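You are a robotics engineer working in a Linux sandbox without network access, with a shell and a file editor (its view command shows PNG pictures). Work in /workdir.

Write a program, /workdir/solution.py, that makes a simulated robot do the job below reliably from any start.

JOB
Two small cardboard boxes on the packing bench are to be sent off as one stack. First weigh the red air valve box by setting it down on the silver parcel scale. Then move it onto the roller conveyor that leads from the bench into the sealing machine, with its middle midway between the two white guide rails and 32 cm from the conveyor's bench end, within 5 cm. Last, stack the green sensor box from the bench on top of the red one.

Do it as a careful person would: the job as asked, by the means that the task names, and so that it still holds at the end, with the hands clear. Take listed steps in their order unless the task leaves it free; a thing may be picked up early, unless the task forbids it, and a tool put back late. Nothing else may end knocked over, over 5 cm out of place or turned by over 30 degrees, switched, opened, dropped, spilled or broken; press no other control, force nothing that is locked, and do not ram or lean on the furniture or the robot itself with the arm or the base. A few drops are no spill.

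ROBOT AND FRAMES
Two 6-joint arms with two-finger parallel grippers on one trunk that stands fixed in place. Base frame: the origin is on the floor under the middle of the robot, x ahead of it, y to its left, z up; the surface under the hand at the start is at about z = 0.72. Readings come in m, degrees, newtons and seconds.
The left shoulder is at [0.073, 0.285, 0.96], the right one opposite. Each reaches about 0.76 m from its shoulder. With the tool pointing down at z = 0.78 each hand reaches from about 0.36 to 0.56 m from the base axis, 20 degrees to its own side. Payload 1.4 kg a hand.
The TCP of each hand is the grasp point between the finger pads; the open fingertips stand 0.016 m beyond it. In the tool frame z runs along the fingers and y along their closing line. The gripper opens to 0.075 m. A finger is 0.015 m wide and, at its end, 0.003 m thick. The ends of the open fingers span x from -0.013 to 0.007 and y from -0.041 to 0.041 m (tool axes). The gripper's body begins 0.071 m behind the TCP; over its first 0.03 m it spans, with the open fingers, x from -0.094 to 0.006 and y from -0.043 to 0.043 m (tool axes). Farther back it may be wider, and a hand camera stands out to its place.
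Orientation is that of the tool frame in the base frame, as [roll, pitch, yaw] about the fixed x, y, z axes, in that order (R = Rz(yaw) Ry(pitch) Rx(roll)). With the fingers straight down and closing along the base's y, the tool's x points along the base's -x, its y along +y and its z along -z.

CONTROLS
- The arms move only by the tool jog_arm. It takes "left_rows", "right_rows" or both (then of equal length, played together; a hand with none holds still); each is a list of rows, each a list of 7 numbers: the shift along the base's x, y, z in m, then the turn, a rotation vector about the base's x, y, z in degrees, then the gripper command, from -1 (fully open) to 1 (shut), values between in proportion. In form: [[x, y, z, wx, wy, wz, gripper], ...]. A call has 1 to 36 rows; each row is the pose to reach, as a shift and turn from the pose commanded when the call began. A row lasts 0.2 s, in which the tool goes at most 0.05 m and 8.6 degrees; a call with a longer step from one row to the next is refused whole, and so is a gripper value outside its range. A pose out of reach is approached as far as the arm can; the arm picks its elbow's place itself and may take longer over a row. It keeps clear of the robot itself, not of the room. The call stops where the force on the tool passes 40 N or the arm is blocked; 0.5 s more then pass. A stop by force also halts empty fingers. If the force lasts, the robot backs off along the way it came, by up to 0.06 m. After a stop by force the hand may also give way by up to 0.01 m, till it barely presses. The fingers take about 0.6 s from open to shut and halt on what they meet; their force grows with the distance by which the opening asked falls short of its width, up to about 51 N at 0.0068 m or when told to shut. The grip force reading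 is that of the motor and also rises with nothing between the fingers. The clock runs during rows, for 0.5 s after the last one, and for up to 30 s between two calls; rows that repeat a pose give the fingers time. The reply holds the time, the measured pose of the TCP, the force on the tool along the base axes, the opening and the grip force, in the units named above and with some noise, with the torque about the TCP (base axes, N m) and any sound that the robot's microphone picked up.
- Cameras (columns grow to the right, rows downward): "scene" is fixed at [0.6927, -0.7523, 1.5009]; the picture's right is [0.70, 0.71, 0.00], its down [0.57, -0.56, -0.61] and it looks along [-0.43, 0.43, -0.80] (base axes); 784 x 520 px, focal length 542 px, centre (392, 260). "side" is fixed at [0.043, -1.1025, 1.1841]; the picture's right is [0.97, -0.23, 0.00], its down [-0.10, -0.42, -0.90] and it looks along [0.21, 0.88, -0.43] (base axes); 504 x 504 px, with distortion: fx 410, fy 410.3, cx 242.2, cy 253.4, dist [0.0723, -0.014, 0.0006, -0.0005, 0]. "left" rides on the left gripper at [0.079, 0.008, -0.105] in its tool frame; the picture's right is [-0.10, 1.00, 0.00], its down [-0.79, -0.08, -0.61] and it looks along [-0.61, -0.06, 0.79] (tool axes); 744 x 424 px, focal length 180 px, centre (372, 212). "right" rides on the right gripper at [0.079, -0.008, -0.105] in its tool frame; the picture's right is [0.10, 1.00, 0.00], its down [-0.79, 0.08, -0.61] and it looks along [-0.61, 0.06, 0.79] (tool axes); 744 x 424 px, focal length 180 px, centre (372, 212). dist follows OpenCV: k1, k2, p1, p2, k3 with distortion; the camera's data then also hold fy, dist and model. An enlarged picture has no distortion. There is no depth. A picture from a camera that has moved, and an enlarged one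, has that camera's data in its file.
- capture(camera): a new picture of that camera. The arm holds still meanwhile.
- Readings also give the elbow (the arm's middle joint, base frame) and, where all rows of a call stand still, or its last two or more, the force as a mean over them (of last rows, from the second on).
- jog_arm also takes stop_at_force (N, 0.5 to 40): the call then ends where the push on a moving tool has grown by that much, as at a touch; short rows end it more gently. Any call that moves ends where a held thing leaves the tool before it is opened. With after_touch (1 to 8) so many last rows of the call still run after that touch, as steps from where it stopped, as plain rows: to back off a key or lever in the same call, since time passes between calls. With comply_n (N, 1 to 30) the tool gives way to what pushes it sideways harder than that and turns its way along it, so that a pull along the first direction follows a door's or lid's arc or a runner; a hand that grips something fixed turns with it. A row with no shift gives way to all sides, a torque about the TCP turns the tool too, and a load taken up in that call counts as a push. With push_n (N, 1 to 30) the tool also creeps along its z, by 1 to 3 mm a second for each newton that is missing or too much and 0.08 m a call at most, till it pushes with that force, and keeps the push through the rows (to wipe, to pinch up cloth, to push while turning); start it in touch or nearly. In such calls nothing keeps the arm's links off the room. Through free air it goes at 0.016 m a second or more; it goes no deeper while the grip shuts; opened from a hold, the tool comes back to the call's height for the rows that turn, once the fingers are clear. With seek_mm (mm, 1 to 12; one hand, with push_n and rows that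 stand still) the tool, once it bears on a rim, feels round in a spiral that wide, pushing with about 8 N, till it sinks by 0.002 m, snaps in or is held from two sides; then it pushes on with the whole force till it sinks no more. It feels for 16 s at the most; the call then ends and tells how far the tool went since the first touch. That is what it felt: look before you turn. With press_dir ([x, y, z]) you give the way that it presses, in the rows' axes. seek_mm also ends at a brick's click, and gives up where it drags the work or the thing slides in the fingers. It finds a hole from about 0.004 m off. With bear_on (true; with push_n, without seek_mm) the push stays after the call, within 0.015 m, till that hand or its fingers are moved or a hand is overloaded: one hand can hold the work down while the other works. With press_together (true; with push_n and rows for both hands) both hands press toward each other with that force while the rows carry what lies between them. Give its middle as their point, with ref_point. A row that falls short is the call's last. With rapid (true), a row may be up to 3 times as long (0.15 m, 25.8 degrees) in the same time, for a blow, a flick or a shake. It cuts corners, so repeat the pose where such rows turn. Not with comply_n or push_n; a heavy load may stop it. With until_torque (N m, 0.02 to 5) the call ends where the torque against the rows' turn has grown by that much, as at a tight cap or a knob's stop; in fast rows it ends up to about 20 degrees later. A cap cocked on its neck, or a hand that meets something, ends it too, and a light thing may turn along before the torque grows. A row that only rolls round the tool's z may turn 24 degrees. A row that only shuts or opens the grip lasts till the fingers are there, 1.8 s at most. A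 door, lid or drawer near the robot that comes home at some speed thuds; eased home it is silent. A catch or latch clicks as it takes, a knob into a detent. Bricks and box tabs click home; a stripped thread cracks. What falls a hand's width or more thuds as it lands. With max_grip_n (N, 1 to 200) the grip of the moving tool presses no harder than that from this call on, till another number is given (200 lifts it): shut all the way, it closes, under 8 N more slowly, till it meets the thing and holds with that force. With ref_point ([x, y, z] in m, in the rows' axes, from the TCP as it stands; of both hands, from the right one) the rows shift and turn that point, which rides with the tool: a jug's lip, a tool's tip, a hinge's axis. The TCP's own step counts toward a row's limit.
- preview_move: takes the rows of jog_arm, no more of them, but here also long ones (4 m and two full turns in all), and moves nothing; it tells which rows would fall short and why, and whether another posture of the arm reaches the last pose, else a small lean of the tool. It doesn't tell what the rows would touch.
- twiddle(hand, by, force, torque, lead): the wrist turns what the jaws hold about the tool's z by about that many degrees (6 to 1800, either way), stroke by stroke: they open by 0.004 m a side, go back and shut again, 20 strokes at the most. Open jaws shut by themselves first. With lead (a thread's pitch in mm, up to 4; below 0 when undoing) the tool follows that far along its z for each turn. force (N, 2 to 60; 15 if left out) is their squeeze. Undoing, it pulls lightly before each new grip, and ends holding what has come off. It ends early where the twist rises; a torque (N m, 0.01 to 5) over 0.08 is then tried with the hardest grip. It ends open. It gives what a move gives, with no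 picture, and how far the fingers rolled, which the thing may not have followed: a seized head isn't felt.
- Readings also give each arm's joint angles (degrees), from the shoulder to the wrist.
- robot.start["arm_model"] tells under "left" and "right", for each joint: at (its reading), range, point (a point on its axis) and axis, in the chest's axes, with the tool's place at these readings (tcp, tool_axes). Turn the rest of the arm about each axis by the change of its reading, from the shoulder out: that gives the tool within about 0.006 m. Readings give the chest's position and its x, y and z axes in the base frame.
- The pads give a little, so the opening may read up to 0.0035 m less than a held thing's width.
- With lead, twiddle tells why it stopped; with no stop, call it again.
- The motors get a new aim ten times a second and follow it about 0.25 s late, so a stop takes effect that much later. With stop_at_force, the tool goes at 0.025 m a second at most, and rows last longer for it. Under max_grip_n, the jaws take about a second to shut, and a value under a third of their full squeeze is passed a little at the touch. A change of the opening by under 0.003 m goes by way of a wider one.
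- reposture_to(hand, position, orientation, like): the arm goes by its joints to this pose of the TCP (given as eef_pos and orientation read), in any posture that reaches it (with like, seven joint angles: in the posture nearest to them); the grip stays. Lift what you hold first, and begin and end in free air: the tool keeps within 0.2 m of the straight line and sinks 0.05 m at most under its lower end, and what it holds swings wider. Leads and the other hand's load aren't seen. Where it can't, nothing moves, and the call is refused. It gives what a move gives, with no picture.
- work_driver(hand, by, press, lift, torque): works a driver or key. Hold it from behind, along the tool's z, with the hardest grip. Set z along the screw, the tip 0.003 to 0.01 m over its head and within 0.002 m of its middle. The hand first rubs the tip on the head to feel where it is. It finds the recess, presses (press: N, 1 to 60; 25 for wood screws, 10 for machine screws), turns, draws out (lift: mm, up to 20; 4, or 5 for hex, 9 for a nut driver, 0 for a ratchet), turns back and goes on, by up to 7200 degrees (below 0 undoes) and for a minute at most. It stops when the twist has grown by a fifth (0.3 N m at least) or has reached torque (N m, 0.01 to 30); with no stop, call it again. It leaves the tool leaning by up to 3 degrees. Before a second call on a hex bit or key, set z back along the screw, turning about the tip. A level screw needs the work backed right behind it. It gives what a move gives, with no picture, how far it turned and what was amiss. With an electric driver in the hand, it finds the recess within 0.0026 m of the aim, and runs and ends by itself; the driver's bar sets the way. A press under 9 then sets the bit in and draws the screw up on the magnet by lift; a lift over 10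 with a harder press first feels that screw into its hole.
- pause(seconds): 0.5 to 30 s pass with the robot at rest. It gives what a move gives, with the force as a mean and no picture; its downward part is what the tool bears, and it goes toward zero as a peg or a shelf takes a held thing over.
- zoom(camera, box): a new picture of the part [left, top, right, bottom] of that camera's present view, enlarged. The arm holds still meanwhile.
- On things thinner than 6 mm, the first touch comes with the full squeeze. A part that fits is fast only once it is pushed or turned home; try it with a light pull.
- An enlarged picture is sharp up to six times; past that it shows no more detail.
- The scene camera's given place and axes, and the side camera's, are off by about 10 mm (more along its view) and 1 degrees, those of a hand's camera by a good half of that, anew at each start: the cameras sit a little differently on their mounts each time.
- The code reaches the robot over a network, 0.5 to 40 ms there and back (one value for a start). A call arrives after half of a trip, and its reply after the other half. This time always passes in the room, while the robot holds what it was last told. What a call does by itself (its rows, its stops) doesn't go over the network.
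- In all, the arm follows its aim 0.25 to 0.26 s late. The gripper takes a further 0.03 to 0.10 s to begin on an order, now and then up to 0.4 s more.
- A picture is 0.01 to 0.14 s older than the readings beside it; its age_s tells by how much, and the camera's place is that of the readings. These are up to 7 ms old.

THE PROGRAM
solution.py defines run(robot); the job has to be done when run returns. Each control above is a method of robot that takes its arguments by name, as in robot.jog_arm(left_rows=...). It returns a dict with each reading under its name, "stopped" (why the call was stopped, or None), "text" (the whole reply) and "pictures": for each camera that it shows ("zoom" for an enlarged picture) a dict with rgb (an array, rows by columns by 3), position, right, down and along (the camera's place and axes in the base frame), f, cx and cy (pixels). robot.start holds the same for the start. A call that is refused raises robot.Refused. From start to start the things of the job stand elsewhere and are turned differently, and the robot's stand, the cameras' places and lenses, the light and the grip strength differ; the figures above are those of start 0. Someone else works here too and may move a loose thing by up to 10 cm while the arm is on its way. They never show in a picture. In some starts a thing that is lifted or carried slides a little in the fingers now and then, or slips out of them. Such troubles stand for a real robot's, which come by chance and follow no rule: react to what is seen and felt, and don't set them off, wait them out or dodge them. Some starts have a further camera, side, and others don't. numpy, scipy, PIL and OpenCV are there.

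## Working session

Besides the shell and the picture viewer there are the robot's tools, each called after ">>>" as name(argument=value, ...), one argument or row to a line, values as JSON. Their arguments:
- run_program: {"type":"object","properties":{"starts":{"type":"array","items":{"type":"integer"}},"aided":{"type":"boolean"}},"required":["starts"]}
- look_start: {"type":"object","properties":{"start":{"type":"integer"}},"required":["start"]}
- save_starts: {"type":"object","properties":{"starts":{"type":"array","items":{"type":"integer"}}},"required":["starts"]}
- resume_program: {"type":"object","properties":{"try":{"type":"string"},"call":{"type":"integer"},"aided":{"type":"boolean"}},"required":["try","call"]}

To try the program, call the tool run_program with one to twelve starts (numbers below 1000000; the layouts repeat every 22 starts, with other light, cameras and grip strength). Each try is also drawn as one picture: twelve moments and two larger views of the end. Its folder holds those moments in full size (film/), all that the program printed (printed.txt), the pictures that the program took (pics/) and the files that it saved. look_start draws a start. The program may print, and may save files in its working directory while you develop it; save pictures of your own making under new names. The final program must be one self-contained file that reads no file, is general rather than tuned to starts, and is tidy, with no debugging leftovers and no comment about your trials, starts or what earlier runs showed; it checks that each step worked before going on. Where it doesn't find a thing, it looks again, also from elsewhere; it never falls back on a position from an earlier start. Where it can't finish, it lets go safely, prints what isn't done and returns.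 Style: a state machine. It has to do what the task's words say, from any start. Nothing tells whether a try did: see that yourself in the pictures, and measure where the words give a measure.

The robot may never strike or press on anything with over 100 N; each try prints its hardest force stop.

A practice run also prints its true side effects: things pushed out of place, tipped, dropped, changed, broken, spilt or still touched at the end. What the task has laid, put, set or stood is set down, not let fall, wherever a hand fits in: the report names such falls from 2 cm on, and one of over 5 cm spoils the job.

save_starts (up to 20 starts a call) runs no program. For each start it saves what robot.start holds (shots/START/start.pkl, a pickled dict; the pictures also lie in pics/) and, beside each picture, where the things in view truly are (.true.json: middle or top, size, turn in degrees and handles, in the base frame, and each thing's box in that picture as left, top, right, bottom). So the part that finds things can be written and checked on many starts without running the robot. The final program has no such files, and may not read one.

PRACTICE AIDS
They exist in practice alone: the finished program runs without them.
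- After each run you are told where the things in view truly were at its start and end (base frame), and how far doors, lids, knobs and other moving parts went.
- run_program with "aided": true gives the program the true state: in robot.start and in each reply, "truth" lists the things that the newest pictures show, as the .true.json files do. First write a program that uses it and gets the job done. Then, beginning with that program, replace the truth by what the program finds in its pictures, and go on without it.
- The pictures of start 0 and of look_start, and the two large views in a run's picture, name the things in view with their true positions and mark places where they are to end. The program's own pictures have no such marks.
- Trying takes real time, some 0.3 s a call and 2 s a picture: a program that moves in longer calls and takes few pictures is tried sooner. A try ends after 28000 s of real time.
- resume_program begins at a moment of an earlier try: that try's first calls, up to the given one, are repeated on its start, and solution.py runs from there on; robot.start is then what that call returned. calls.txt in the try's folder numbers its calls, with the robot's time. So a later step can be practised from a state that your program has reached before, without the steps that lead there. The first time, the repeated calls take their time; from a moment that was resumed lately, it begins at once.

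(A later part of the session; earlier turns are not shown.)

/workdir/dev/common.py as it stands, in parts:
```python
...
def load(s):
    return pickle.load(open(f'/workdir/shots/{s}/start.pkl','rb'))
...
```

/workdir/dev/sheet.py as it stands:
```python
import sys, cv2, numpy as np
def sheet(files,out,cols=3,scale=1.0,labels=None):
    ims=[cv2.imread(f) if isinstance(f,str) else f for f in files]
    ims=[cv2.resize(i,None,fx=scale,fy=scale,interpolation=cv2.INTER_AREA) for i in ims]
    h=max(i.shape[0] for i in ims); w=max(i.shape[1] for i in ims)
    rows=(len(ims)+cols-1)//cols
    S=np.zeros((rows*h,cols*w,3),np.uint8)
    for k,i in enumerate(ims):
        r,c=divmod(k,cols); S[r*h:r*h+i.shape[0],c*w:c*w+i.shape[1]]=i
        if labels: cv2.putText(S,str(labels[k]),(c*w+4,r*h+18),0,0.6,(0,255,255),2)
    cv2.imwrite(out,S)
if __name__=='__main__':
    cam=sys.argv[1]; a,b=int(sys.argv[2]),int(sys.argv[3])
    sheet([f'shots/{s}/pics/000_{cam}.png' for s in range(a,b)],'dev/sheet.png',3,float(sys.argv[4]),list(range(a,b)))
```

>>> run_program(
  starts=[17,3,5,19,0,12],
  aided=true,
)

```text
start 17: the program ran to its end; ended at 8 s after 13 calls; force stops 0; side effects: none; picture: runs/006_start17/film.png
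truly, at the start (base frame, m): parts pack middle [0.498, -0.182, 0.747], turned -75.0 degrees; parcel scale pan top [0.529, -0.45, 0.74], turned 90.0 degrees; infeed conveyor top [0.125, -0.487, 0.72], turned 90.0 degrees; parts pack middle [0.612, -0.213, 0.742], turned 23.0 degrees; third infeed roller middle [0.285, -0.518, 0.698], turned to 0.0 degrees (shut 0.0, open 360.0); second infeed roller middle [0.347, -0.518, 0.698], turned to 0.0 degrees (shut 0.0, open 360.0); fourth infeed roller middle [0.224, -0.518, 0.698], turned to 0.0 degrees (shut 0.0, open 360.0); first infeed roller middle [0.408, -0.518, 0.698], turned to 0.0 degrees (shut 0.0, open 360.0); fifth infeed roller middle [0.162, -0.518, 0.698], turned to 0.0 degrees (shut 0.0, open 360.0); parcel scale middle [0.547, -0.45, 0.731], turned 90.0 degrees; sixth infeed roller middle [0.101, -0.518, 0.698], turned to 0.0 degrees (shut 0.0, open 360.0); measuring jug middle [0.55, 0.23, 0.794], turned 70.0 degrees; parcel scale tare button middle [0.633, -0.395, 0.741], slid to -0.0 (shut 0.0, open 0.002); seventh infeed roller middle [0.039, -0.518, 0.698], turned to 0.0 degrees (shut 0.0, open 360.0)
truly, at the end (base frame, m): parts pack middle [0.498, -0.182, 0.747], turned -75.0 degrees; parcel scale pan top [0.529, -0.45, 0.74], turned 90.0 degrees; infeed conveyor top [0.125, -0.487, 0.72], turned 90.0 degrees; parts pack middle [0.612, -0.213, 0.742], turned 23.0 degrees; fifth infeed roller middle [0.162, -0.518, 0.698], turned to 0.0 degrees (shut 0.0, open 360.0); sixth infeed roller middle [0.101, -0.518, 0.698], turned to 0.0 degrees (shut 0.0, open 360.0); fourth infeed roller middle [0.224, -0.518, 0.698], turned to 0.0 degrees (shut 0.0, open 360.0); seventh infeed roller middle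 [0.039, -0.518, 0.698], turned to 0.0 degrees (shut 0.0, open 360.0); third infeed roller middle [0.285, -0.518, 0.698], turned to 0.0 degrees (shut 0.0, open 360.0); eighth infeed roller middle [-0.022, -0.518, 0.698], turned to 0.0 degrees (shut 0.0, open 360.0); second infeed roller middle [0.347, -0.518, 0.698], turned to 0.0 degrees (shut 0.0, open 360.0); ninth infeed roller middle [-0.084, -0.518, 0.698], turned to 0.0 degrees (shut 0.0, open 360.0); first infeed roller middle [0.408, -0.518, 0.698], turned to 0.0 degrees (shut 0.0, open 360.0); tenth infeed roller middle [-0.145, -0.518, 0.698], turned to 0.0 degrees (shut 0.0, open 360.0); eleventh infeed roller middle [-0.207, -0.518, 0.698], turned to 0.0 degrees (shut 0.0, open 360.0); measuring jug middle [0.55, 0.23, 0.794], turned 70.0 degrees
truly, parts that move: third infeed roller turns from 0 (shut) to 360 (open) degrees: 0 at the start, 0 to 0 on the way, 0 at the end; second infeed roller turns from 0 (shut) to 360 (open) degrees: 0 at the start, 0 to 0 on the way, 0 at the end; fourth infeed roller turns from 0 (shut) to 360 (open) degrees: 0 at the start, 0 to 0 on the way, 0 at the end; first infeed roller turns from 0 (shut) to 360 (open) degrees: 0 at the start, 0 to 0 on the way, 0 at the end; fifth infeed roller turns from 0 (shut) to 360 (open) degrees: 0 at the start, 0 to 0 on the way, 0 at the end; sixth infeed roller turns from 0 (shut) to 360 (open) degrees: 0 at the start, 0 to 0 on the way, 0 at the end; parcel scale tare button slides from 0 (shut) to 2 (open) mm: -0 at the start, -0 to -0 on the way, -0 at the end; seventh infeed roller turns from 0 (shut) to 360 (open) degrees: 0 at the start, 0 to 0 on the way, 0 at the end
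4], 'size': [0.146, 0.14], 'yaw': 90.0}, {'name': 'infeed conveyor', 'top': [0.125, -0.487, 0.72], 'size': [0.12, 0.14], 'yaw': 90.0}, {'name': 'parts pack', 'centre': [0.612, -0.213, 0.742], 'size': [0.09, 0.055, 0.04], 'yaw': 23.0, 'tilt': 0, 'foot_top_z': [0.722, 0.762]}, {'name': 'fifth infeed roller', 'centre': [0.162, -0.518, 0.698], 'moves': 'turns', 'axis': [0.0, -1.0, 0.0], 'pivot': [0.162, -0.486, 0.698], 'now': 0.0, 'shut_open': [0.0, 360.0]}, {'name': 'sixth infeed roller', 'centre': [0.101, -0.518, 0.698], 'moves': 'turns', 'axis': [0.0, -1.0, 0.0], 'pivot': [0.101, -0.487, 0.698], 'now': 0.0, 'shut_open': [0.0, 360.0]}, {'name': 'fourth infeed roller', 'centre': [0.224, -0.518, 0.698], 'moves': 'turns', 'axis': [0.0, -1.0, 0.0], 'pivot': [0.224, -0.486, 0.698], 'now': 0.0, 'shut_open': [0.0, 360.0]}, {'name': 'seventh infeed roller', 'centre': [0.039, -0.518, 0.698], 'moves': 'turns', 'axis': [0.0, -1.0, 0.0], 'pivot': [0.039, -0.487, 0.698], 'now': 0.0, 'shut_open': [0.0, 360.0]}, {'name': 'third infeed roller', 'centre': [0.285, -0.518, 0.698], 'moves': 'turns', 'axis': [0.0, -1.0, 0.0], 'pivot': [0.285, -0.486, 0.698], 'now': 0.0, 'shut_open': [0.0, 360.0]}, {'name': 'eighth infeed roller', 'centre': [-0.022, -0.518, 0.698], 'moves': 'turns', 'axis': [0.0, -1.0, 0.0], 'pivot': [-0.022, -0.487, 0.698], 'now': 0.0, 'shut_open': [0.0, 360.0]}, {'name': 'second infeed roller', 'centre': [0.347, -0.518, 0.698], 'moves': 'turns', 'axis': [0.0, -1.0, 0.0], 'pivot': [0.347, -0.486, 0.698], 'now': 0.0, 'shut_open': [0.0, 360.0]}, {'name': 'ninth infeed roller', 'centre': [-0.084, -0.518, 0.698], 'moves': 'turns', 'axis': [0.0, -1.0, 0.0], 'pivot': [-0.084, -0.487, 0.698], 'now': 0.0, 'shut_open': [0.0, 360.0]}, {'name': 'first infeed roller', 'centre': [0.408, -0.518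, 0.698], 'moves': 'turns', 'axis': [0.0, -1.0, 0.0], 'pivot': [0.408, -0.486, 0.698], 'now': 0.0, 'shut_open': [0.0, 360.0]}, {'name': 'tenth infeed roller', 'centre': [-0.145, -0.518, 0.698], 'moves': 'turns', 'axis': [0.0, -1.0, 0.0], 'pivot': [-0.145, -0.487, 0.698], 'now': 0.0, 'shut_open': [0.0, 360.0]}, {'name': 'eleventh infeed roller', 'centre': [-0.207, -0.518, 0.698], 'moves': 'turns', 'axis': [0.0, -1.0, 0.0], 'pivot': [-0.207, -0.487, 0.698], 'now': 0.0, 'shut_open': [0.0, 360.0]}, {'name': 'measuring jug', 'centre': [0.55, 0.23, 0.794], 'size': [0.173, 0.12, 0.145], 'yaw': 70.0, 'tilt': 0, 'foot_top_z': [0.722, 0.867], 'handles': [[0.577, 0.306, 0.802]]}], 'pictures': {}}

start 3: the program ran to its end; ended at 6 s after 13 calls; force stops 0; side effects: none; picture: runs/006_start3/film.png
truly, at the start (base frame, m): parts pack middle [0.444, 0.148, 0.747], turned -39.0 degrees; parcel scale pan top [0.599, 0.054, 0.74], turned 135.0 degrees; infeed conveyor top [0.362, -0.326, 0.72], turned 135.0 degrees; parts pack middle [0.535, 0.346, 0.742], turned -147.0 degrees; measuring jug middle [0.192, 0.521, 0.794], turned 148.0 degrees; fourth infeed roller middle [0.454, -0.279, 0.698], turned to 0.0 degrees (shut 0.0, open 360.0); third infeed roller middle [0.497, -0.235, 0.698], turned to 0.0 degrees (shut 0.0, open 360.0); fifth infeed roller middle [0.41, -0.322, 0.698], turned to 0.0 degrees (shut 0.0, open 360.0); second infeed roller middle [0.541, -0.192, 0.698], turned to 0.0 degrees (shut 0.0, open 360.0); parcel scale tare button middle [0.634, 0.167, 0.741], slid to -0.0 (shut 0.0, open 0.002); sixth infeed roller middle [0.367, -0.366, 0.698], turned to 0.0 degrees (shut 0.0, open 360.0); plain side flap of box a-twelve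 middle [0.626, 0.52, 1.025], turned to -5.0 degrees (shut 90.0, open -10.0); parcel scale middle [0.612, 0.067, 0.731], turned 135.0 degrees; first infeed roller middle [0.584, -0.148, 0.698], turned to 0.0 degrees (shut 0.0, open 360.0); seventh infeed roller middle [0.323, -0.409, 0.698], turned to 0.0 degrees (shut 0.0, open 360.0)
truly, at the end (base frame, m): parts pack middle [0.444, 0.148, 0.747], turned -39.0 degrees; parcel scale pan top [0.599, 0.054, 0.74], turned 135.0 degrees; infeed conveyor top [0.362, -0.326, 0.72], turned 135.0 degrees; parts pack middle [0.535, 0.346, 0.742], turned -147.0 degrees; sixth infeed roller middle [0.367, -0.366, 0.698], turned to 0.0 degrees (shut 0.0, open 360.0); fifth infeed roller middle [0.41, -0.322, 0.698], turned to 0.0 degrees (shut 0.0, open 360.0); seventh infeed roller middle [0.323, -0.409, 0.698], turned to 0.0 degrees (shut 0.0, open 360.0); fourth infeed roller middle [0.454, -0.279, 0.698], turned to 0.0 degrees (shut 0.0, open 360.0); measuring jug middle [0.192, 0.521, 0.794], turned 148.0 degrees; eighth infeed roller middle [0.28, -0.453, 0.698], turned to 0.0 degrees (shut 0.0, open 360.0); third infeed roller middle [0.497, -0.235, 0.698], turned to 0.0 degrees (shut 0.0, open 360.0); ninth infeed roller middle [0.236, -0.496, 0.698], turned to 0.0 degrees (shut 0.0, open 360.0); second infeed roller middle [0.541, -0.192, 0.698], turned to 0.0 degrees (shut 0.0, open 360.0); tenth infeed roller middle [0.193, -0.54, 0.698], turned to 0.0 degrees (shut 0.0, open 360.0); first infeed roller middle [0.584, -0.148, 0.698], turned to 0.0 degrees (shut 0.0, open 360.0); eleventh infeed roller middle [0.15, -0.583, 0.698], turned to 0.0 degrees (shut 0.0, open 360.0)
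truly, parts that move: fourth infeed roller turns from 0 (shut) to 360 (open) degrees: 0 at the start, 0 to 0 on the way, 0 at the end; third infeed roller turns from 0 (shut) to 360 (open) degrees: 0 at the start, 0 to 0 on the way, 0 at the end; fifth infeed roller turns from 0 (shut) to 360 (open) degrees: 0 at the start, 0 to 0 on the way, 0 at the end; second infeed roller turns from 0 (shut) to 360 (open) degrees: 0 at the start, 0 to 0 on the way, 0 at the end; parcel scale tare button slides from 0 (shut) to 2 (open) mm: -0 at the start, -0 to -0 on the way, -0 at the end; sixth infeed roller turns from 0 (shut) to 360 (open) degrees: 0 at the start, 0 to 0 on the way, 0 at the end; plain side flap of box a-twelve turns from 90 (shut) to -10 (open) degrees: -5 at the start, -5 to -5 on the way, -5 at the end; first infeed roller turns from 0 (shut) to 360 (open) degrees: 0 at the start, 0 to 0 on the way, 0 at the end
[0.146, 0.14], 'yaw': 135.0}, {'name': 'infeed conveyor', 'top': [0.362, -0.326, 0.72], 'size': [0.12, 0.14], 'yaw': 135.0}, {'name': 'parts pack', 'centre': [0.535, 0.346, 0.742], 'size': [0.09, 0.055, 0.04], 'yaw': -147.0, 'tilt': 0, 'foot_top_z': [0.722, 0.762]}, {'name': 'sixth infeed roller', 'centre': [0.367, -0.366, 0.698], 'moves': 'turns', 'axis': [0.71, -0.71, 0.0], 'pivot': [0.345, -0.343, 0.698], 'now': 0.0, 'shut_open': [0.0, 360.0]}, {'name': 'fifth infeed roller', 'centre': [0.41, -0.322, 0.698], 'moves': 'turns', 'axis': [0.71, -0.71, 0.0], 'pivot': [0.388, -0.3, 0.698], 'now': 0.0, 'shut_open': [0.0, 360.0]}, {'name': 'seventh infeed roller', 'centre': [0.323, -0.409, 0.698], 'moves': 'turns', 'axis': [0.71, -0.71, 0.0], 'pivot': [0.301, -0.387, 0.698], 'now': 0.0, 'shut_open': [0.0, 360.0]}, {'name': 'fourth infeed roller', 'centre':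 [0.454, -0.279, 0.698], 'moves': 'turns', 'axis': [0.71, -0.71, 0.0], 'pivot': [0.431, -0.257, 0.698], 'now': 0.0, 'shut_open': [0.0, 360.0]}, {'name': 'measuring jug', 'centre': [0.192, 0.521, 0.794], 'size': [0.173, 0.12, 0.145], 'yaw': 148.0, 'tilt': 0, 'foot_top_z': [0.722, 0.867], 'handles': [[0.123, 0.563, 0.802]]}, {'name': 'eighth infeed roller', 'centre': [0.28, -0.453, 0.698], 'moves': 'turns', 'axis': [0.71, -0.71, 0.0], 'pivot': [0.258, -0.43, 0.698], 'now': 0.0, 'shut_open': [0.0, 360.0]}, {'name': 'third infeed roller', 'centre': [0.497, -0.235, 0.698], 'moves': 'turns', 'axis': [0.71, -0.71, 0.0], 'pivot': [0.475, -0.213, 0.698], 'now': 0.0, 'shut_open': [0.0, 360.0]}, {'name': 'ninth infeed roller', 'centre': [0.236, -0.496, 0.698], 'moves': 'turns', 'axis': [0.71, -0.71, 0.0], 'pivot': [0.214, -0.474, 0.698], 'now': 0.0, 'shut_open': [0.0, 360.0]}, {'name': 'second infeed roller', 'centre': [0.541, -0.192, 0.698], 'moves': 'turns', 'axis': [0.71, -0.71, 0.0], 'pivot': [0.518, -0.17, 0.698], 'now': 0.0, 'shut_open': [0.0, 360.0]}, {'name': 'tenth infeed roller', 'centre': [0.193, -0.54, 0.698], 'moves': 'turns', 'axis': [0.71, -0.71, 0.0], 'pivot': [0.171, -0.517, 0.698], 'now': 0.0, 'shut_open': [0.0, 360.0]}, {'name': 'first infeed roller', 'centre': [0.584, -0.148, 0.698], 'moves': 'turns', 'axis': [0.71, -0.71, 0.0], 'pivot': [0.562, -0.126, 0.698], 'now': 0.0, 'shut_open': [0.0, 360.0]}, {'name': 'eleventh infeed roller', 'centre': [0.15, -0.583, 0.698], 'moves': 'turns', 'axis': [0.71, -0.71, 0.0], 'pivot': [0.127, -0.561, 0.698], 'now': 0.0, 'shut_open': [0.0, 360.0]}], 'pictures': {}}

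start 5: the program ran to its end; ended at 6 s after 13 calls; force stops 0; side effects: none; picture: runs/006_start5/film.png
truly, at the start (base frame, m): parts pack middle [0.383, 0.222, 0.747], turned -16.0 degrees; parcel scale pan top [0.569, 0.312, 0.74], turned 180.0 degrees; infeed conveyor top [0.537, -0.125, 0.72], turned -180.0 degrees; parts pack middle [0.314, 0.389, 0.742], turned -97.0 degrees; parcel scale tare button middle [0.514, 0.416, 0.741], slid to -0.0 (shut 0.0, open 0.002); parcel scale middle [0.569, 0.33, 0.731], turned 180.0 degrees; third infeed roller middle [0.568, 0.035, 0.698], turned to 0.0 degrees (shut 0.0, open 360.0); fourth infeed roller middle [0.568, -0.026, 0.698], turned to 0.0 degrees (shut 0.0, open 360.0); second infeed roller middle [0.568, 0.097, 0.698], turned to 0.0 degrees (shut 0.0, open 360.0); fifth infeed roller middle [0.568, -0.088, 0.698], turned to 0.0 degrees (shut 0.0, open 360.0); first infeed roller middle [0.568, 0.158, 0.698], turned to 0.0 degrees (shut 0.0, open 360.0); plain side flap of box a-twelve middle [0.125, 0.66, 1.025], turned to -5.0 degrees (shut 90.0, open -10.0); sixth infeed roller middle [0.568, -0.149, 0.698], turned to 0.0 degrees (shut 0.0, open 360.0)
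truly, at the end (base frame, m): parts pack middle [0.383, 0.222, 0.747], turned -16.0 degrees; parcel scale pan top [0.569, 0.312, 0.74], turned 180.0 degrees; infeed conveyor top [0.537, -0.125, 0.72], turned -180.0 degrees; parts pack middle [0.314, 0.389, 0.742], turned -97.0 degrees; sixth infeed roller middle [0.568, -0.149, 0.698], turned to 0.0 degrees (shut 0.0, open 360.0); seventh infeed roller middle [0.568, -0.211, 0.698], turned to 0.0 degrees (shut 0.0, open 360.0); fifth infeed roller middle [0.568, -0.088, 0.698], turned to 0.0 degrees (shut 0.0, open 360.0); eighth infeed roller middle [0.568, -0.272, 0.698], turned to 0.0 degrees (shut 0.0, open 360.0); fourth infeed roller middle [0.568, -0.026, 0.698], turned to 0.0 degrees (shut 0.0, open 360.0); plain side flap of box a-twelve middle [0.125, 0.66, 1.025], turned to -5.0 degrees (shut 90.0, open -10.0); ninth infeed roller middle [0.568, -0.334, 0.698], turned to 0.0 degrees (shut 0.0, open 360.0); third infeed roller middle [0.568, 0.035, 0.698], turned to 0.0 degrees (shut 0.0, open 360.0); tenth infeed roller middle [0.568, -0.395, 0.698], turned to 0.0 degrees (shut 0.0, open 360.0); second infeed roller middle [0.568, 0.097, 0.698], turned to 0.0 degrees (shut 0.0, open 360.0); parcel scale tare button middle [0.514, 0.416, 0.741], slid to -0.0 (shut 0.0, open 0.002); eleventh infeed roller middle [0.568, -0.457, 0.698], turned to 0.0 degrees (shut 0.0, open 360.0)
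truly, parts that move: parcel scale tare button slides from 0 (shut) to 2 (open) mm: -0 at the start, -0 to -0 on the way, -0 at the end; third infeed roller turns from 0 (shut) to 360 (open) degrees: 0 at the start, 0 to 0 on the way, 0 at the end; fourth infeed roller turns from 0 (shut) to 360 (open) degrees: 0 at the start, 0 to 0 on the way, 0 at the end; second infeed roller turns from 0 (shut) to 360 (open) degrees: 0 at the start, 0 to 0 on the way, 0 at the end; fifth infeed roller turns from 0 (shut) to 360 (open) degrees: 0 at the start, 0 to 0 on the way, 0 at the end; first infeed roller turns from 0 (shut) to 360 (open) degrees: 0 at the start, 0 to 0 on the way, 0 at the end; plain side flap of box a-twelve turns from 90 (shut) to -10 (open) degrees: -5 at the start, -5 to -5 on the way, -5 at the end; sixth infeed roller turns from 0 (shut) to 360 (open) degrees: 0 at the start, 0 to 0 on the way, 0 at the end
 {'name': 'infeed conveyor', 'top': [0.537, -0.125, 0.72], 'size': [0.12, 0.14], 'yaw': -180.0}, {'name': 'parts pack', 'centre': [0.314, 0.389, 0.742], 'size': [0.09, 0.055, 0.04], 'yaw': -97.0, 'tilt': 0, 'foot_top_z': [0.722, 0.762]}, {'name': 'sixth infeed roller', 'centre': [0.568, -0.149, 0.698], 'moves': 'turns', 'axis': [1.0, 0.0, 0.0], 'pivot': [0.537, -0.149, 0.698], 'now': 0.0, 'shut_open': [0.0, 360.0]}, {'name': 'seventh infeed roller', 'centre': [0.568, -0.211, 0.698], 'moves': 'turns', 'axis': [1.0, 0.0, 0.0], 'pivot': [0.537, -0.211, 0.698], 'now': 0.0, 'shut_open': [0.0, 360.0]}, {'name': 'fifth infeed roller', 'centre': [0.568, -0.088, 0.698], 'moves': 'turns', 'axis': [1.0, 0.0, 0.0], 'pivot': [0.537, -0.088, 0.698], 'now': 0.0, 'shut_open': [0.0, 360.0]}, {'name': 'eighth infeed roller', 'centre': [0.568, -0.272, 0.698], 'moves':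 'turns', 'axis': [1.0, 0.0, 0.0], 'pivot': [0.537, -0.272, 0.698], 'now': 0.0, 'shut_open': [0.0, 360.0]}, {'name': 'fourth infeed roller', 'centre': [0.568, -0.026, 0.698], 'moves': 'turns', 'axis': [1.0, 0.0, 0.0], 'pivot': [0.537, -0.026, 0.698], 'now': 0.0, 'shut_open': [0.0, 360.0]}, {'name': 'plain side flap of box a-twelve', 'centre': [0.125, 0.66, 1.025], 'handles': [[0.125, 0.655, 1.087]], 'moves': 'turns', 'axis': [-1.0, 0.0, 0.0], 'pivot': [0.125, 0.667, 0.95], 'now': -5.0, 'shut_open': [90.0, -10.0]}, {'name': 'ninth infeed roller', 'centre': [0.568, -0.334, 0.698], 'moves': 'turns', 'axis': [1.0, 0.0, 0.0], 'pivot': [0.537, -0.334, 0.698], 'now': 0.0, 'shut_open': [0.0, 360.0]}, {'name': 'third infeed roller', 'centre': [0.568, 0.035, 0.698], 'moves': 'turns', 'axis': [1.0, 0.0, 0.0], 'pivot': [0.537, 0.035, 0.698], 'now': 0.0, 'shut_open': [0.0, 360.0]}, {'name': 'tenth infeed roller', 'centre': [0.568, -0.395, 0.698], 'moves': 'turns', 'axis': [1.0, 0.0, 0.0], 'pivot': [0.537, -0.395, 0.698], 'now': 0.0, 'shut_open': [0.0, 360.0]}, {'name': 'second infeed roller', 'centre': [0.568, 0.097, 0.698], 'moves': 'turns', 'axis': [1.0, 0.0, 0.0], 'pivot': [0.537, 0.097, 0.698], 'now': 0.0, 'shut_open': [0.0, 360.0]}, {'name': 'parcel scale tare button', 'centre': [0.514, 0.416, 0.741], 'handles': [[0.514, 0.416, 0.743]], 'moves': 'slides', 'axis': [0.0, 0.0, -1.0], 'now': -0.0, 'shut_open': [0.0, 0.002]}, {'name': 'eleventh infeed roller', 'centre': [0.568, -0.457, 0.698], 'moves': 'turns', 'axis': [1.0, 0.0, 0.0], 'pivot': [0.537, -0.457, 0.698], 'now': 0.0, 'shut_open': [0.0, 360.0]}], 'pictures': {}}

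start 19: the program ran to its end; ended at 9 s after 13 calls; force stops 0; side effects: none; picture: runs/006_start19/film.png
truly, at the start (base frame, m): parts pack middle [0.429, -0.418, 0.747], turned 27.0 degrees; parcel scale pan top [0.515, -0.65, 0.74], turned 90.0 degrees; infeed conveyor top [0.025, -0.686, 0.72], turned 90.0 degrees; parts pack middle [0.57, -0.306, 0.742], turned -54.0 degrees; measuring jug middle [0.45, 0.03, 0.794], turned 70.0 degrees
truly, at the end (base frame, m): parts pack middle [0.429, -0.418, 0.747], turned 27.0 degrees; parcel scale pan top [0.515, -0.65, 0.74], turned 90.0 degrees; infeed conveyor top [0.025, -0.686, 0.72], turned 90.0 degrees; parts pack middle [0.57, -0.306, 0.742], turned -54.0 degrees; sixth infeed roller middle [0.001, -0.718, 0.698], turned to 0.0 degrees (shut 0.0, open 360.0); fifth infeed roller middle [0.062, -0.718, 0.698], turned to 0.0 degrees (shut 0.0, open 360.0); seventh infeed roller middle [-0.061, -0.718, 0.698], turned to 0.0 degrees (shut 0.0, open 360.0); fourth infeed roller middle [0.124, -0.718, 0.698], turned to 0.0 degrees (shut 0.0, open 360.0); eighth infeed roller middle [-0.122, -0.718, 0.698], turned to 0.0 degrees (shut 0.0, open 360.0); third infeed roller middle [0.185, -0.718, 0.698], turned to 0.0 degrees (shut 0.0, open 360.0); ninth infeed roller middle [-0.184, -0.718, 0.698], turned to 0.0 degrees (shut 0.0, open 360.0); pen pot middle [0.43, 0.44, 0.771], turned 90.0 degrees; second infeed roller middle [0.247, -0.718, 0.698], turned to 0.0 degrees (shut 0.0, open 360.0); tenth infeed roller middle [-0.245, -0.718, 0.698], turned to 0.0 degrees (shut 0.0, open 360.0); spray bottle trigger middle [0.596, 0.407, 0.947], turned to -0.0 degrees (shut 0.0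, open 20.0); first infeed roller middle [0.308, -0.718, 0.698], turned to 0.0 degrees (shut 0.0, open 360.0)
truly, parts that move: spray bottle trigger turns from 0 (shut) to 20 (open) degrees: -0 at the start, -0 to -0 on the way, -0 at the end; second infeed roller turns from 0 (shut) to 360 (open) degrees: 0 at the start, 0 to 0 on the way, 0 at the end; third infeed roller turns from 0 (shut) to 360 (open) degrees: 0 at the start, 0 to 0 on the way, 0 at the end; first infeed roller turns from 0 (shut) to 360 (open) degrees: 0 at the start, 0 to 0 on the way, 0 at the end; fourth infeed roller turns from 0 (shut) to 360 (open) degrees: 0 at the start, 0 to 0 on the way, 0 at the end; fifth infeed roller turns from 0 (shut) to 360 (open) degrees: 0 at the start, 0 to 0 on the way, 0 at the end; sixth infeed roller turns from 0 (shut) to 360 (open) degrees: 0 at the start, 0 to 0 on the way, 0 at the end; seventh infeed roller turns from 0 (shut) to 360 (open) degrees: 0 at the start, 0 to 0 on the way, 0 at the end
 -0.65, 0.74], 'size': [0.146, 0.14], 'yaw': 90.0}, {'name': 'infeed conveyor', 'top': [0.025, -0.686, 0.72], 'size': [0.12, 0.14], 'yaw': 90.0}, {'name': 'parts pack', 'centre': [0.57, -0.306, 0.742], 'size': [0.09, 0.055, 0.04], 'yaw': -54.0, 'tilt': 0, 'foot_top_z': [0.722, 0.762]}, {'name': 'sixth infeed roller', 'centre': [0.001, -0.718, 0.698], 'moves': 'turns', 'axis': [0.0, -1.0, 0.0], 'pivot': [0.001, -0.686, 0.698], 'now': 0.0, 'shut_open': [0.0, 360.0]}, {'name': 'fifth infeed roller', 'centre': [0.062, -0.718, 0.698], 'moves': 'turns', 'axis': [0.0, -1.0, 0.0], 'pivot': [0.062, -0.686, 0.698], 'now': 0.0, 'shut_open': [0.0, 360.0]}, {'name': 'seventh infeed roller', 'centre': [-0.061, -0.718, 0.698], 'moves': 'turns', 'axis': [0.0, -1.0, 0.0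], 'pivot': [-0.061, -0.686, 0.698], 'now': 0.0, 'shut_open': [0.0, 360.0]}, {'name': 'fourth infeed roller', 'centre': [0.124, -0.718, 0.698], 'moves': 'turns', 'axis': [0.0, -1.0, 0.0], 'pivot': [0.124, -0.686, 0.698], 'now': 0.0, 'shut_open': [0.0, 360.0]}, {'name': 'eighth infeed roller', 'centre': [-0.122, -0.718, 0.698], 'moves': 'turns', 'axis': [0.0, -1.0, 0.0], 'pivot': [-0.122, -0.686, 0.698], 'now': 0.0, 'shut_open': [0.0, 360.0]}, {'name': 'third infeed roller', 'centre': [0.185, -0.718, 0.698], 'moves': 'turns', 'axis': [0.0, -1.0, 0.0], 'pivot': [0.185, -0.686, 0.698], 'now': 0.0, 'shut_open': [0.0, 360.0]}, {'name': 'ninth infeed roller', 'centre': [-0.184, -0.718, 0.698], 'moves': 'turns', 'axis': [0.0, -1.0, 0.0], 'pivot': [-0.184, -0.686, 0.698], 'now': 0.0, 'shut_open': [0.0, 360.0]}, {'name': 'pen pot', 'centre': [0.43, 0.44, 0.771], 'size': [0.08, 0.08, 0.098], 'yaw': 90.0, 'tilt': 0, 'foot_top_z': [0.722, 0.82]}, {'name': 'second infeed roller', 'centre': [0.247, -0.718, 0.698], 'moves': 'turns', 'axis': [0.0, -1.0, 0.0], 'pivot': [0.247, -0.686, 0.698], 'now': 0.0, 'shut_open': [0.0, 360.0]}, {'name': 'tenth infeed roller', 'centre': [-0.245, -0.718, 0.698], 'moves': 'turns', 'axis': [0.0, -1.0, 0.0], 'pivot': [-0.245, -0.686, 0.698], 'now': 0.0, 'shut_open': [0.0, 360.0]}, {'name': 'spray bottle trigger', 'centre': [0.596, 0.407, 0.947], 'handles': [[0.589, 0.405, 0.942]], 'moves': 'turns', 'axis': [0.34, -0.94, 0.0], 'pivot': [0.599, 0.409, 0.97], 'now': -0.0, 'shut_open': [0.0, 20.0]}, {'name': 'first infeed roller', 'centre': [0.308, -0.718, 0.698], 'moves': 'turns', 'axis': [0.0, -1.0, 0.0], 'pivot': [0.308, -0.686, 0.698], 'now': 0.0, 'shut_open': [0.0, 360.0]}], 'pictures': {}}

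start 0: the program ran to its end; ended at 9 s after 13 calls; force stops 0; side effects: none; picture: runs/006_start0/film.png
truly, at the start (base frame, m): parts pack middle [0.392, -0.288, 0.747], turned 16.0 degrees; parcel scale pan top [0.462, -0.533, 0.74], turned 90.0 degrees; infeed conveyor top [0.025, -0.536, 0.72], turned 90.0 degrees; parts pack middle [0.614, -0.358, 0.742], turned -100.0 degrees; first infeed roller middle [0.308, -0.568, 0.698], turned to 0.0 degrees (shut 0.0, open 360.0); second infeed roller middle [0.247, -0.568, 0.698], turned to 0.0 degrees (shut 0.0, open 360.0); parcel scale middle [0.48, -0.533, 0.731], turned 90.0 degrees; measuring jug middle [0.45, 0.18, 0.794], turned 70.0 degrees; third infeed roller middle [0.185, -0.568, 0.698], turned to 0.0 degrees (shut 0.0, open 360.0); fourth infeed roller middle [0.124, -0.568, 0.698], turned to 0.0 degrees (shut 0.0, open 360.0); parcel scale tare button middle [0.566, -0.478, 0.741], slid to -0.0 (shut 0.0, open 0.002); fifth infeed roller middle [0.062, -0.568, 0.698], turned to 0.0 degrees (shut 0.0, open 360.0); sixth infeed roller middle [0.001, -0.568, 0.698], turned to 0.0 degrees (shut 0.0, open 360.0)
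truly, at the end (base frame, m): parts pack middle [0.392, -0.288, 0.747], turned 16.0 degrees; parcel scale pan top [0.462, -0.533, 0.74], turned 90.0 degrees; infeed conveyor top [0.025, -0.536, 0.72], turned 90.0 degrees; parts pack middle [0.614, -0.358, 0.742], turned -100.0 degrees; fifth infeed roller middle [0.062, -0.568, 0.698], turned to 0.0 degrees (shut 0.0, open 360.0); sixth infeed roller middle [0.001, -0.568, 0.698], turned to 0.0 degrees (shut 0.0, open 360.0); fourth infeed roller middle [0.124, -0.568, 0.698], turned to 0.0 degrees (shut 0.0, open 360.0); seventh infeed roller middle [-0.061, -0.568, 0.698], turned to 0.0 degrees (shut 0.0, open 360.0); third infeed roller middle [0.185, -0.568, 0.698], turned to 0.0 degrees (shut 0.0, open 360.0); eighth infeed roller middle [-0.122, -0.568, 0.698], turned to 0.0 degrees (shut 0.0, open 360.0); second infeed roller middle [0.247, -0.568, 0.698], turned to 0.0 degrees (shut 0.0, open 360.0); ninth infeed roller middle [-0.183, -0.568, 0.698], turned to 0.0 degrees (shut 0.0, open 360.0); first infeed roller middle [0.308, -0.568, 0.698], turned to 0.0 degrees (shut 0.0, open 360.0); pen pot middle [0.43, 0.59, 0.771], turned 90.0 degrees; tenth infeed roller middle [-0.245, -0.568, 0.698], turned to 0.0 degrees (shut 0.0, open 360.0); measuring jug middle [0.45, 0.18, 0.794], turned 70.0 degrees
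truly, parts that move: first infeed roller turns from 0 (shut) to 360 (open) degrees: 0 at the start, 0 to 0 on the way, 0 at the end; second infeed roller turns from 0 (shut) to 360 (open) degrees: 0 at the start, 0 to 0 on the way, 0 at the end; third infeed roller turns from 0 (shut) to 360 (open) degrees: 0 at the start, 0 to 0 on the way, 0 at the end; fourth infeed roller turns from 0 (shut) to 360 (open) degrees: 0 at the start, 0 to 0 on the way, 0 at the end; parcel scale tare button slides from 0 (shut) to 2 (open) mm: -0 at the start, -0 to -0 on the way, -0 at the end; fifth infeed roller turns from 0 (shut) to 360 (open) degrees: 0 at the start, 0 to 0 on the way, 0 at the end; sixth infeed roller turns from 0 (shut) to 360 (open) degrees: 0 at the start, 0 to 0 on the way, 0 at the end; spray bottle trigger turns from 0 (shut) to 20 (open) degrees: -0 at the start, -0 to -0 on the way, -0 at the end
e': 'parcel scale pan', 'top': [0.462, -0.533, 0.74], 'size': [0.146, 0.14], 'yaw': 90.0}, {'name': 'infeed conveyor', 'top': [0.025, -0.536, 0.72], 'size': [0.12, 0.14], 'yaw': 90.0}, {'name': 'parts pack', 'centre': [0.614, -0.358, 0.742], 'size': [0.09, 0.055, 0.04], 'yaw': -100.0, 'tilt': 0, 'foot_top_z': [0.722, 0.762]}, {'name': 'fifth infeed roller', 'centre': [0.062, -0.568, 0.698], 'moves': 'turns', 'axis': [0.0, -1.0, 0.0], 'pivot': [0.062, -0.536, 0.698], 'now': 0.0, 'shut_open': [0.0, 360.0]}, {'name': 'sixth infeed roller', 'centre': [0.001, -0.568, 0.698], 'moves': 'turns', 'axis': [0.0, -1.0, 0.0], 'pivot': [0.001, -0.536, 0.698], 'now': 0.0, 'shut_open': [0.0, 360.0]}, {'name': 'fourth infeed roller', 'centre': [0.124, -0.568, 0.698], 'moves': 'turns', 'axis': [0.0, -1.0, 0.0], 'pivot': [0.124, -0.536, 0.698], 'now': 0.0, 'shut_open': [0.0, 360.0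]}, {'name': 'seventh infeed roller', 'centre': [-0.061, -0.568, 0.698], 'moves': 'turns', 'axis': [0.0, -1.0, 0.0], 'pivot': [-0.061, -0.537, 0.698], 'now': 0.0, 'shut_open': [0.0, 360.0]}, {'name': 'third infeed roller', 'centre': [0.185, -0.568, 0.698], 'moves': 'turns', 'axis': [0.0, -1.0, 0.0], 'pivot': [0.185, -0.536, 0.698], 'now': 0.0, 'shut_open': [0.0, 360.0]}, {'name': 'eighth infeed roller', 'centre': [-0.122, -0.568, 0.698], 'moves': 'turns', 'axis': [0.0, -1.0, 0.0], 'pivot': [-0.122, -0.537, 0.698], 'now': 0.0, 'shut_open': [0.0, 360.0]}, {'name': 'second infeed roller', 'centre': [0.247, -0.568, 0.698], 'moves': 'turns', 'axis': [0.0, -1.0, 0.0], 'pivot': [0.247, -0.536, 0.698], 'now': 0.0, 'shut_open': [0.0, 360.0]}, {'name': 'ninth infeed roller', 'centre': [-0.183, -0.568, 0.698], 'moves': 'turns', 'axis': [0.0, -1.0, 0.0], 'pivot': [-0.183, -0.537, 0.698], 'now': 0.0, 'shut_open': [0.0, 360.0]}, {'name': 'first infeed roller', 'centre': [0.308, -0.568, 0.698], 'moves': 'turns', 'axis': [0.0, -1.0, 0.0], 'pivot': [0.308, -0.536, 0.698], 'now': 0.0, 'shut_open': [0.0, 360.0]}, {'name': 'pen pot', 'centre': [0.43, 0.59, 0.771], 'size': [0.08, 0.08, 0.098], 'yaw': 90.0, 'tilt': 0, 'foot_top_z': [0.722, 0.82]}, {'name': 'tenth infeed roller', 'centre': [-0.245, -0.568, 0.698], 'moves': 'turns', 'axis': [0.0, -1.0, 0.0], 'pivot': [-0.245, -0.537, 0.698], 'now': 0.0, 'shut_open': [0.0, 360.0]}, {'name': 'measuring jug', 'centre': [0.45, 0.18, 0.794], 'size': [0.173, 0.12, 0.145], 'yaw': 70.0, 'tilt': 0, 'foot_top_z': [0.722, 0.867], 'handles': [[0.477, 0.256, 0.802]]}], 'pictures': {}}

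start 12: the program ran to its end; ended at 9 s after 13 calls; force stops 0; side effects: none; picture: runs/006_start12/film.png
truly, at the start (base frame, m): parts pack middle [0.485, -0.245, 0.747], turned 114.0 degrees; parcel scale pan top [0.562, -0.482, 0.74], turned 90.0 degrees; infeed conveyor top [0.125, -0.586, 0.72], turned 90.0 degrees; parts pack middle [0.683, -0.16, 0.742], turned -72.0 degrees; measuring jug middle [0.55, 0.13, 0.794], turned 70.0 degrees; fourth infeed roller middle [0.224, -0.618, 0.698], turned to 0.0 degrees (shut 0.0, open 360.0); third infeed roller middle [0.285, -0.618, 0.698], turned to 0.0 degrees (shut 0.0, open 360.0); fifth infeed roller middle [0.162, -0.618, 0.698], turned to 0.0 degrees (shut 0.0, open 360.0); second infeed roller middle [0.347, -0.618, 0.698], turned to 0.0 degrees (shut 0.0, open 360.0); sixth infeed roller middle [0.101, -0.618, 0.698], turned to 0.0 degrees (shut 0.0, open 360.0); first infeed roller middle [0.408, -0.618, 0.698], turned to 0.0 degrees (shut 0.0, open 360.0); seventh infeed roller middle [0.039, -0.618, 0.698], turned to 0.0 degrees (shut 0.0, open 360.0); parcel scale middle [0.58, -0.482, 0.731], turned 90.0 degrees; eighth infeed roller middle [-0.022, -0.618, 0.698], turned to 0.0 degrees (shut 0.0, open 360.0)
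truly, at the end (base frame, m): parts pack middle [0.485, -0.245, 0.747], turned 114.0 degrees; parcel scale pan top [0.562, -0.482, 0.74], turned 90.0 degrees; infeed conveyor top [0.125, -0.586, 0.72], turned 90.0 degrees; parts pack middle [0.683, -0.16, 0.742], turned -72.0 degrees; sixth infeed roller middle [0.101, -0.618, 0.698], turned to 0.0 degrees (shut 0.0, open 360.0); fifth infeed roller middle [0.162, -0.618, 0.698], turned to 0.0 degrees (shut 0.0, open 360.0); seventh infeed roller middle [0.039, -0.618, 0.698], turned to 0.0 degrees (shut 0.0, open 360.0); fourth infeed roller middle [0.224, -0.618, 0.698], turned to 0.0 degrees (shut 0.0, open 360.0); eighth infeed roller middle [-0.022, -0.618, 0.698], turned to 0.0 degrees (shut 0.0, open 360.0); third infeed roller middle [0.285, -0.618, 0.698], turned to 0.0 degrees (shut 0.0, open 360.0); ninth infeed roller middle [-0.084, -0.618, 0.698], turned to 0.0 degrees (shut 0.0, open 360.0); second infeed roller middle [0.347, -0.618, 0.698], turned to 0.0 degrees (shut 0.0, open 360.0); tenth infeed roller middle [-0.145, -0.618, 0.698], turned to 0.0 degrees (shut 0.0, open 360.0); first infeed roller middle [0.408, -0.618, 0.698], turned to 0.0 degrees (shut 0.0, open 360.0); pen pot middle [0.53, 0.54, 0.771], turned 90.0 degrees; eleventh infeed roller middle [-0.207, -0.618, 0.698], turned to 0.0 degrees (shut 0.0, open 360.0)
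truly, parts that move: fourth infeed roller turns from 0 (shut) to 360 (open) degrees: 0 at the start, 0 to 0 on the way, 0 at the end; third infeed roller turns from 0 (shut) to 360 (open) degrees: 0 at the start, 0 to 0 on the way, 0 at the end; fifth infeed roller turns from 0 (shut) to 360 (open) degrees: 0 at the start, 0 to 0 on the way, 0 at the end; second infeed roller turns from 0 (shut) to 360 (open) degrees: 0 at the start, 0 to 0 on the way, 0 at the end; sixth infeed roller turns from 0 (shut) to 360 (open) degrees: 0 at the start, 0 to 0 on the way, 0 at the end; first infeed roller turns from 0 (shut) to 360 (open) degrees: 0 at the start, 0 to 0 on the way, 0 at the end; seventh infeed roller turns from 0 (shut) to 360 (open) degrees: 0 at the start, 0 to 0 on the way, 0 at the end; eighth infeed roller turns from 0 (shut) to 360 (open) degrees: 0 at the start, 0 to 0 on the way, 0 at the end
arcel scale pan', 'top': [0.562, -0.482, 0.74], 'size': [0.146, 0.14], 'yaw': 90.0}, {'name': 'infeed conveyor', 'top': [0.125, -0.586, 0.72], 'size': [0.12, 0.14], 'yaw': 90.0}, {'name': 'parts pack', 'centre': [0.683, -0.16, 0.742], 'size': [0.09, 0.055, 0.04], 'yaw': -72.0, 'tilt': 0, 'foot_top_z': [0.722, 0.762]}, {'name': 'sixth infeed roller', 'centre': [0.101, -0.618, 0.698], 'moves': 'turns', 'axis': [0.0, -1.0, 0.0], 'pivot': [0.101, -0.586, 0.698], 'now': 0.0, 'shut_open': [0.0, 360.0]}, {'name': 'fifth infeed roller', 'centre': [0.162, -0.618, 0.698], 'moves': 'turns', 'axis': [0.0, -1.0, 0.0], 'pivot': [0.162, -0.586, 0.698], 'now': 0.0, 'shut_open': [0.0, 360.0]}, {'name': 'seventh infeed roller', 'centre': [0.039, -0.618, 0.698], 'moves': 'turns', 'axis': [0.0, -1.0, 0.0], 'pivot': [0.039, -0.586, 0.698], 'now': 0.0, 'shut_open': [0.0, 360.0]}, {'name':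 'fourth infeed roller', 'centre': [0.224, -0.618, 0.698], 'moves': 'turns', 'axis': [0.0, -1.0, 0.0], 'pivot': [0.224, -0.586, 0.698], 'now': 0.0, 'shut_open': [0.0, 360.0]}, {'name': 'eighth infeed roller', 'centre': [-0.022, -0.618, 0.698], 'moves': 'turns', 'axis': [0.0, -1.0, 0.0], 'pivot': [-0.022, -0.586, 0.698], 'now': 0.0, 'shut_open': [0.0, 360.0]}, {'name': 'third infeed roller', 'centre': [0.285, -0.618, 0.698], 'moves': 'turns', 'axis': [0.0, -1.0, 0.0], 'pivot': [0.285, -0.586, 0.698], 'now': 0.0, 'shut_open': [0.0, 360.0]}, {'name': 'ninth infeed roller', 'centre': [-0.084, -0.618, 0.698], 'moves': 'turns', 'axis': [0.0, -1.0, 0.0], 'pivot': [-0.084, -0.586, 0.698], 'now': 0.0, 'shut_open': [0.0, 360.0]}, {'name': 'second infeed roller', 'centre': [0.347, -0.618, 0.698], 'moves': 'turns', 'axis': [0.0, -1.0, 0.0], 'pivot': [0.347, -0.586, 0.698], 'now': 0.0, 'shut_open': [0.0, 360.0]}, {'name': 'tenth infeed roller', 'centre': [-0.145, -0.618, 0.698], 'moves': 'turns', 'axis': [0.0, -1.0, 0.0], 'pivot': [-0.145, -0.586, 0.698], 'now': 0.0, 'shut_open': [0.0, 360.0]}, {'name': 'first infeed roller', 'centre': [0.408, -0.618, 0.698], 'moves': 'turns', 'axis': [0.0, -1.0, 0.0], 'pivot': [0.408, -0.586, 0.698], 'now': 0.0, 'shut_open': [0.0, 360.0]}, {'name': 'pen pot', 'centre': [0.53, 0.54, 0.771], 'size': [0.08, 0.08, 0.098], 'yaw': 90.0, 'tilt': 0, 'foot_top_z': [0.722, 0.82]}, {'name': 'eleventh infeed roller', 'centre': [-0.207, -0.618, 0.698], 'moves': 'turns', 'axis': [0.0, -1.0, 0.0], 'pivot': [-0.207, -0.586, 0.698], 'now': 0.0, 'shut_open': [0.0, 360.0]}], 'pictures': {}}
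```

```bash
cd /workdir; for s in 17 3 19; do echo == $s; sed -e "s/'truth'.*//" runs/006_start$s/printed.txt | cut -c1-420; done
python - <<'E'
import sys,pickle; sys.path.insert(0,'dev')
from sheet import sheet
ims=[];lab=[]
for s in (17,3,5,19):
    L=pickle.load(open(f'runs/006_start{s}/log.pkl','rb'))
    for e in L[2:5]: ims.append(e[1][...,::-1].copy()); lab.append(s)
sheet(ims,'dev/sheet.png',3,0.7,lab)
E
```

```text
== 17
left stop None [ 2.874  0.7   -1.3  ] [ 0.373 -0.246  0.001] [-29.7, -1.4, 0.0, 101.7, 79.4, 90.2, 0.3] 3.8
(array([-45.293,   7.721,  91.789,  80.49 ,  90.   ,   0.   ]), np.float64(0.11504719955735632))
right stop None [-1.8  0.  -0.1] [-0.424  0.001  0.392] [-45.3, 7.2, 0.0, 92.3, 80.2, 90.3, -0.4] 5.7
(array([-45.293,  25.738,  75.079,  99.183,  90.   ,   0.   ]), np.float64(0.07211662340726993))
right stop None [-0.4  0.2 -1.3] [-9.024 -8.794  0.016] [-45.3, 14.4, 0.0, 85.9, 87.2, 90.1, 0.0] 6.6
(array([-70.823,  -3.518, 126.542,  56.976,  90.   ,  -0.   ]), np.float64(0.23029974812776355))
right stop None [ 0.1 -3.9 -0.2] [0.849 0.298 0.323] [-71.1, -1.8, 0.0, 125.1, 57.6, 90.0, -0.6] 8.1
{'stopped': None, 'text': "right hand would fall short: row 2 (row 2: the arm would meet the robot's body; short by 0.079 m and 0.0 degrees; no clear posture reaches the last pose from here; it does with the tool turned by [11.0, 10.0, 0.0] degrees about the base axes)", 'right hand would fall short': "row 2 (row 2: the arm would meet the robot's body; short by 0.079 m and 0.0 degrees; no clear posture reaches the la
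{'stopped': None, 'text': "right hand would fall short: row 2 (row 2: the arm would meet the robot's body; short by 0.026 m and 0.0 degrees; no clear posture reaches the last pose from here; it does with the tool turned by [11.0, 10.0, 0.0] degrees about the base axes)", 'right hand would fall short': "row 2 (row 2: the arm would meet the robot's body; short by 0.026 m and 0.0 degrees; no clear posture reaches the la
{'stopped': None, 'text': 'every row is in reach', 'every row is in reach': '', 
{'stopped': None, 'text': 'every row is in reach', 'every row is in reach': '', 
== 3
left stop None [-0.726  1.1   -0.7  ] [-0.014  0.223  0.2  ] [-30.2, -1.5, 0.0, 101.7, 80.0, 90.1, 0.0] 2.0
(array([ 8.64 , 38.337, 48.545, 93.118, 90.   ,  0.   ]), np.float64(0.023587643438803485))
right stop None [-28.866  44.349  -3.   ] [-0.032 -0.509 -1.841] [15.3, 31.4, 0.0, 60.5, 87.7, 90.2, 8.5] 3.9
(array([  8.64 ,  42.646,  48.151, 109.202,  90.   ,  -0.   ]), np.float64(0.023060412878553982))
right stop None [30.653 52.963 -3.   ] [  2.673 -20.326  -1.705] [15.3, 31.3, 0.0, 60.5, 87.7, 90.2, 8.4] 4.8
(array([ -4.943,  18.684, 101.14 ,  60.175,  90.   ,  -0.   ]), np.float64(0.14285162266463391))
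right stop None [ 1.1 -1.6 -4.5] [-0.024  0.905  0.243] [-5.1, 20.0, 0.0, 100.5, 60.3, 90.1, -0.4] 6.4
{'stopped': None, 'text': 'every row is in reach', 'every row is in reach': '', 
{'stopped': None, 'text': 'every row is in reach', 'every row is in reach': '', 
{'stopped': None, 'text': 'every row is in reach', 'every row is in reach': '', 
{'stopped': None, 'text': 'every row is in reach', 'every row is in reach': '', 
== 19
left stop None [ 3.374 -0.4   -1.3  ] [0.31  0.064 0.2  ] [-29.3, -1.2, 0.0, 101.5, 79.7, 90.3, 0.9] 3.7
(array([-77.561,  39.793,  46.154,  94.053,  90.   ,  -0.   ]), np.float64(0.020476560430249313))
right stop None [84.354 69.235  4.2  ] [-0.647 -0.279 21.761] [-60.8, 27.9, 0.0, 64.0, 87.4, 90.0, -5.0] 6.1
(array([-77.561,  42.244,  48.916, 108.841,  90.   ,   0.   ]), np.float64(0.024088528596136805))
right stop None [95.955  5.161  4.   ] [-19.028  -8.193  20.914] [-61.3, 27.9, 0.0, 64.0, 87.4, 89.8, -4.9] 6.9
(array([-95.169,  37.547,  72.888,  69.565,  90.   ,  -0.   ]), np.float64(0.06716807900808103))
right stop None [-3.8 -0.1  0.2] [ 0.29  -0.127 -0.231] [-95.7, 38.0, 0.0, 72.1, 70.2, 89.9, -0.4] 8.9
{'stopped': None, 'text': 'every row is in reach', 'every row is in reach': '', 
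{'stopped': None, 'text': 'every row is in reach', 'every row is in reach': '', 
{'stopped': None, 'text': 'every row is in reach', 'every row is in reach': '', 
{'stopped': None, 'text': 'every row is in reach', 'every row is in reach': '', 
```

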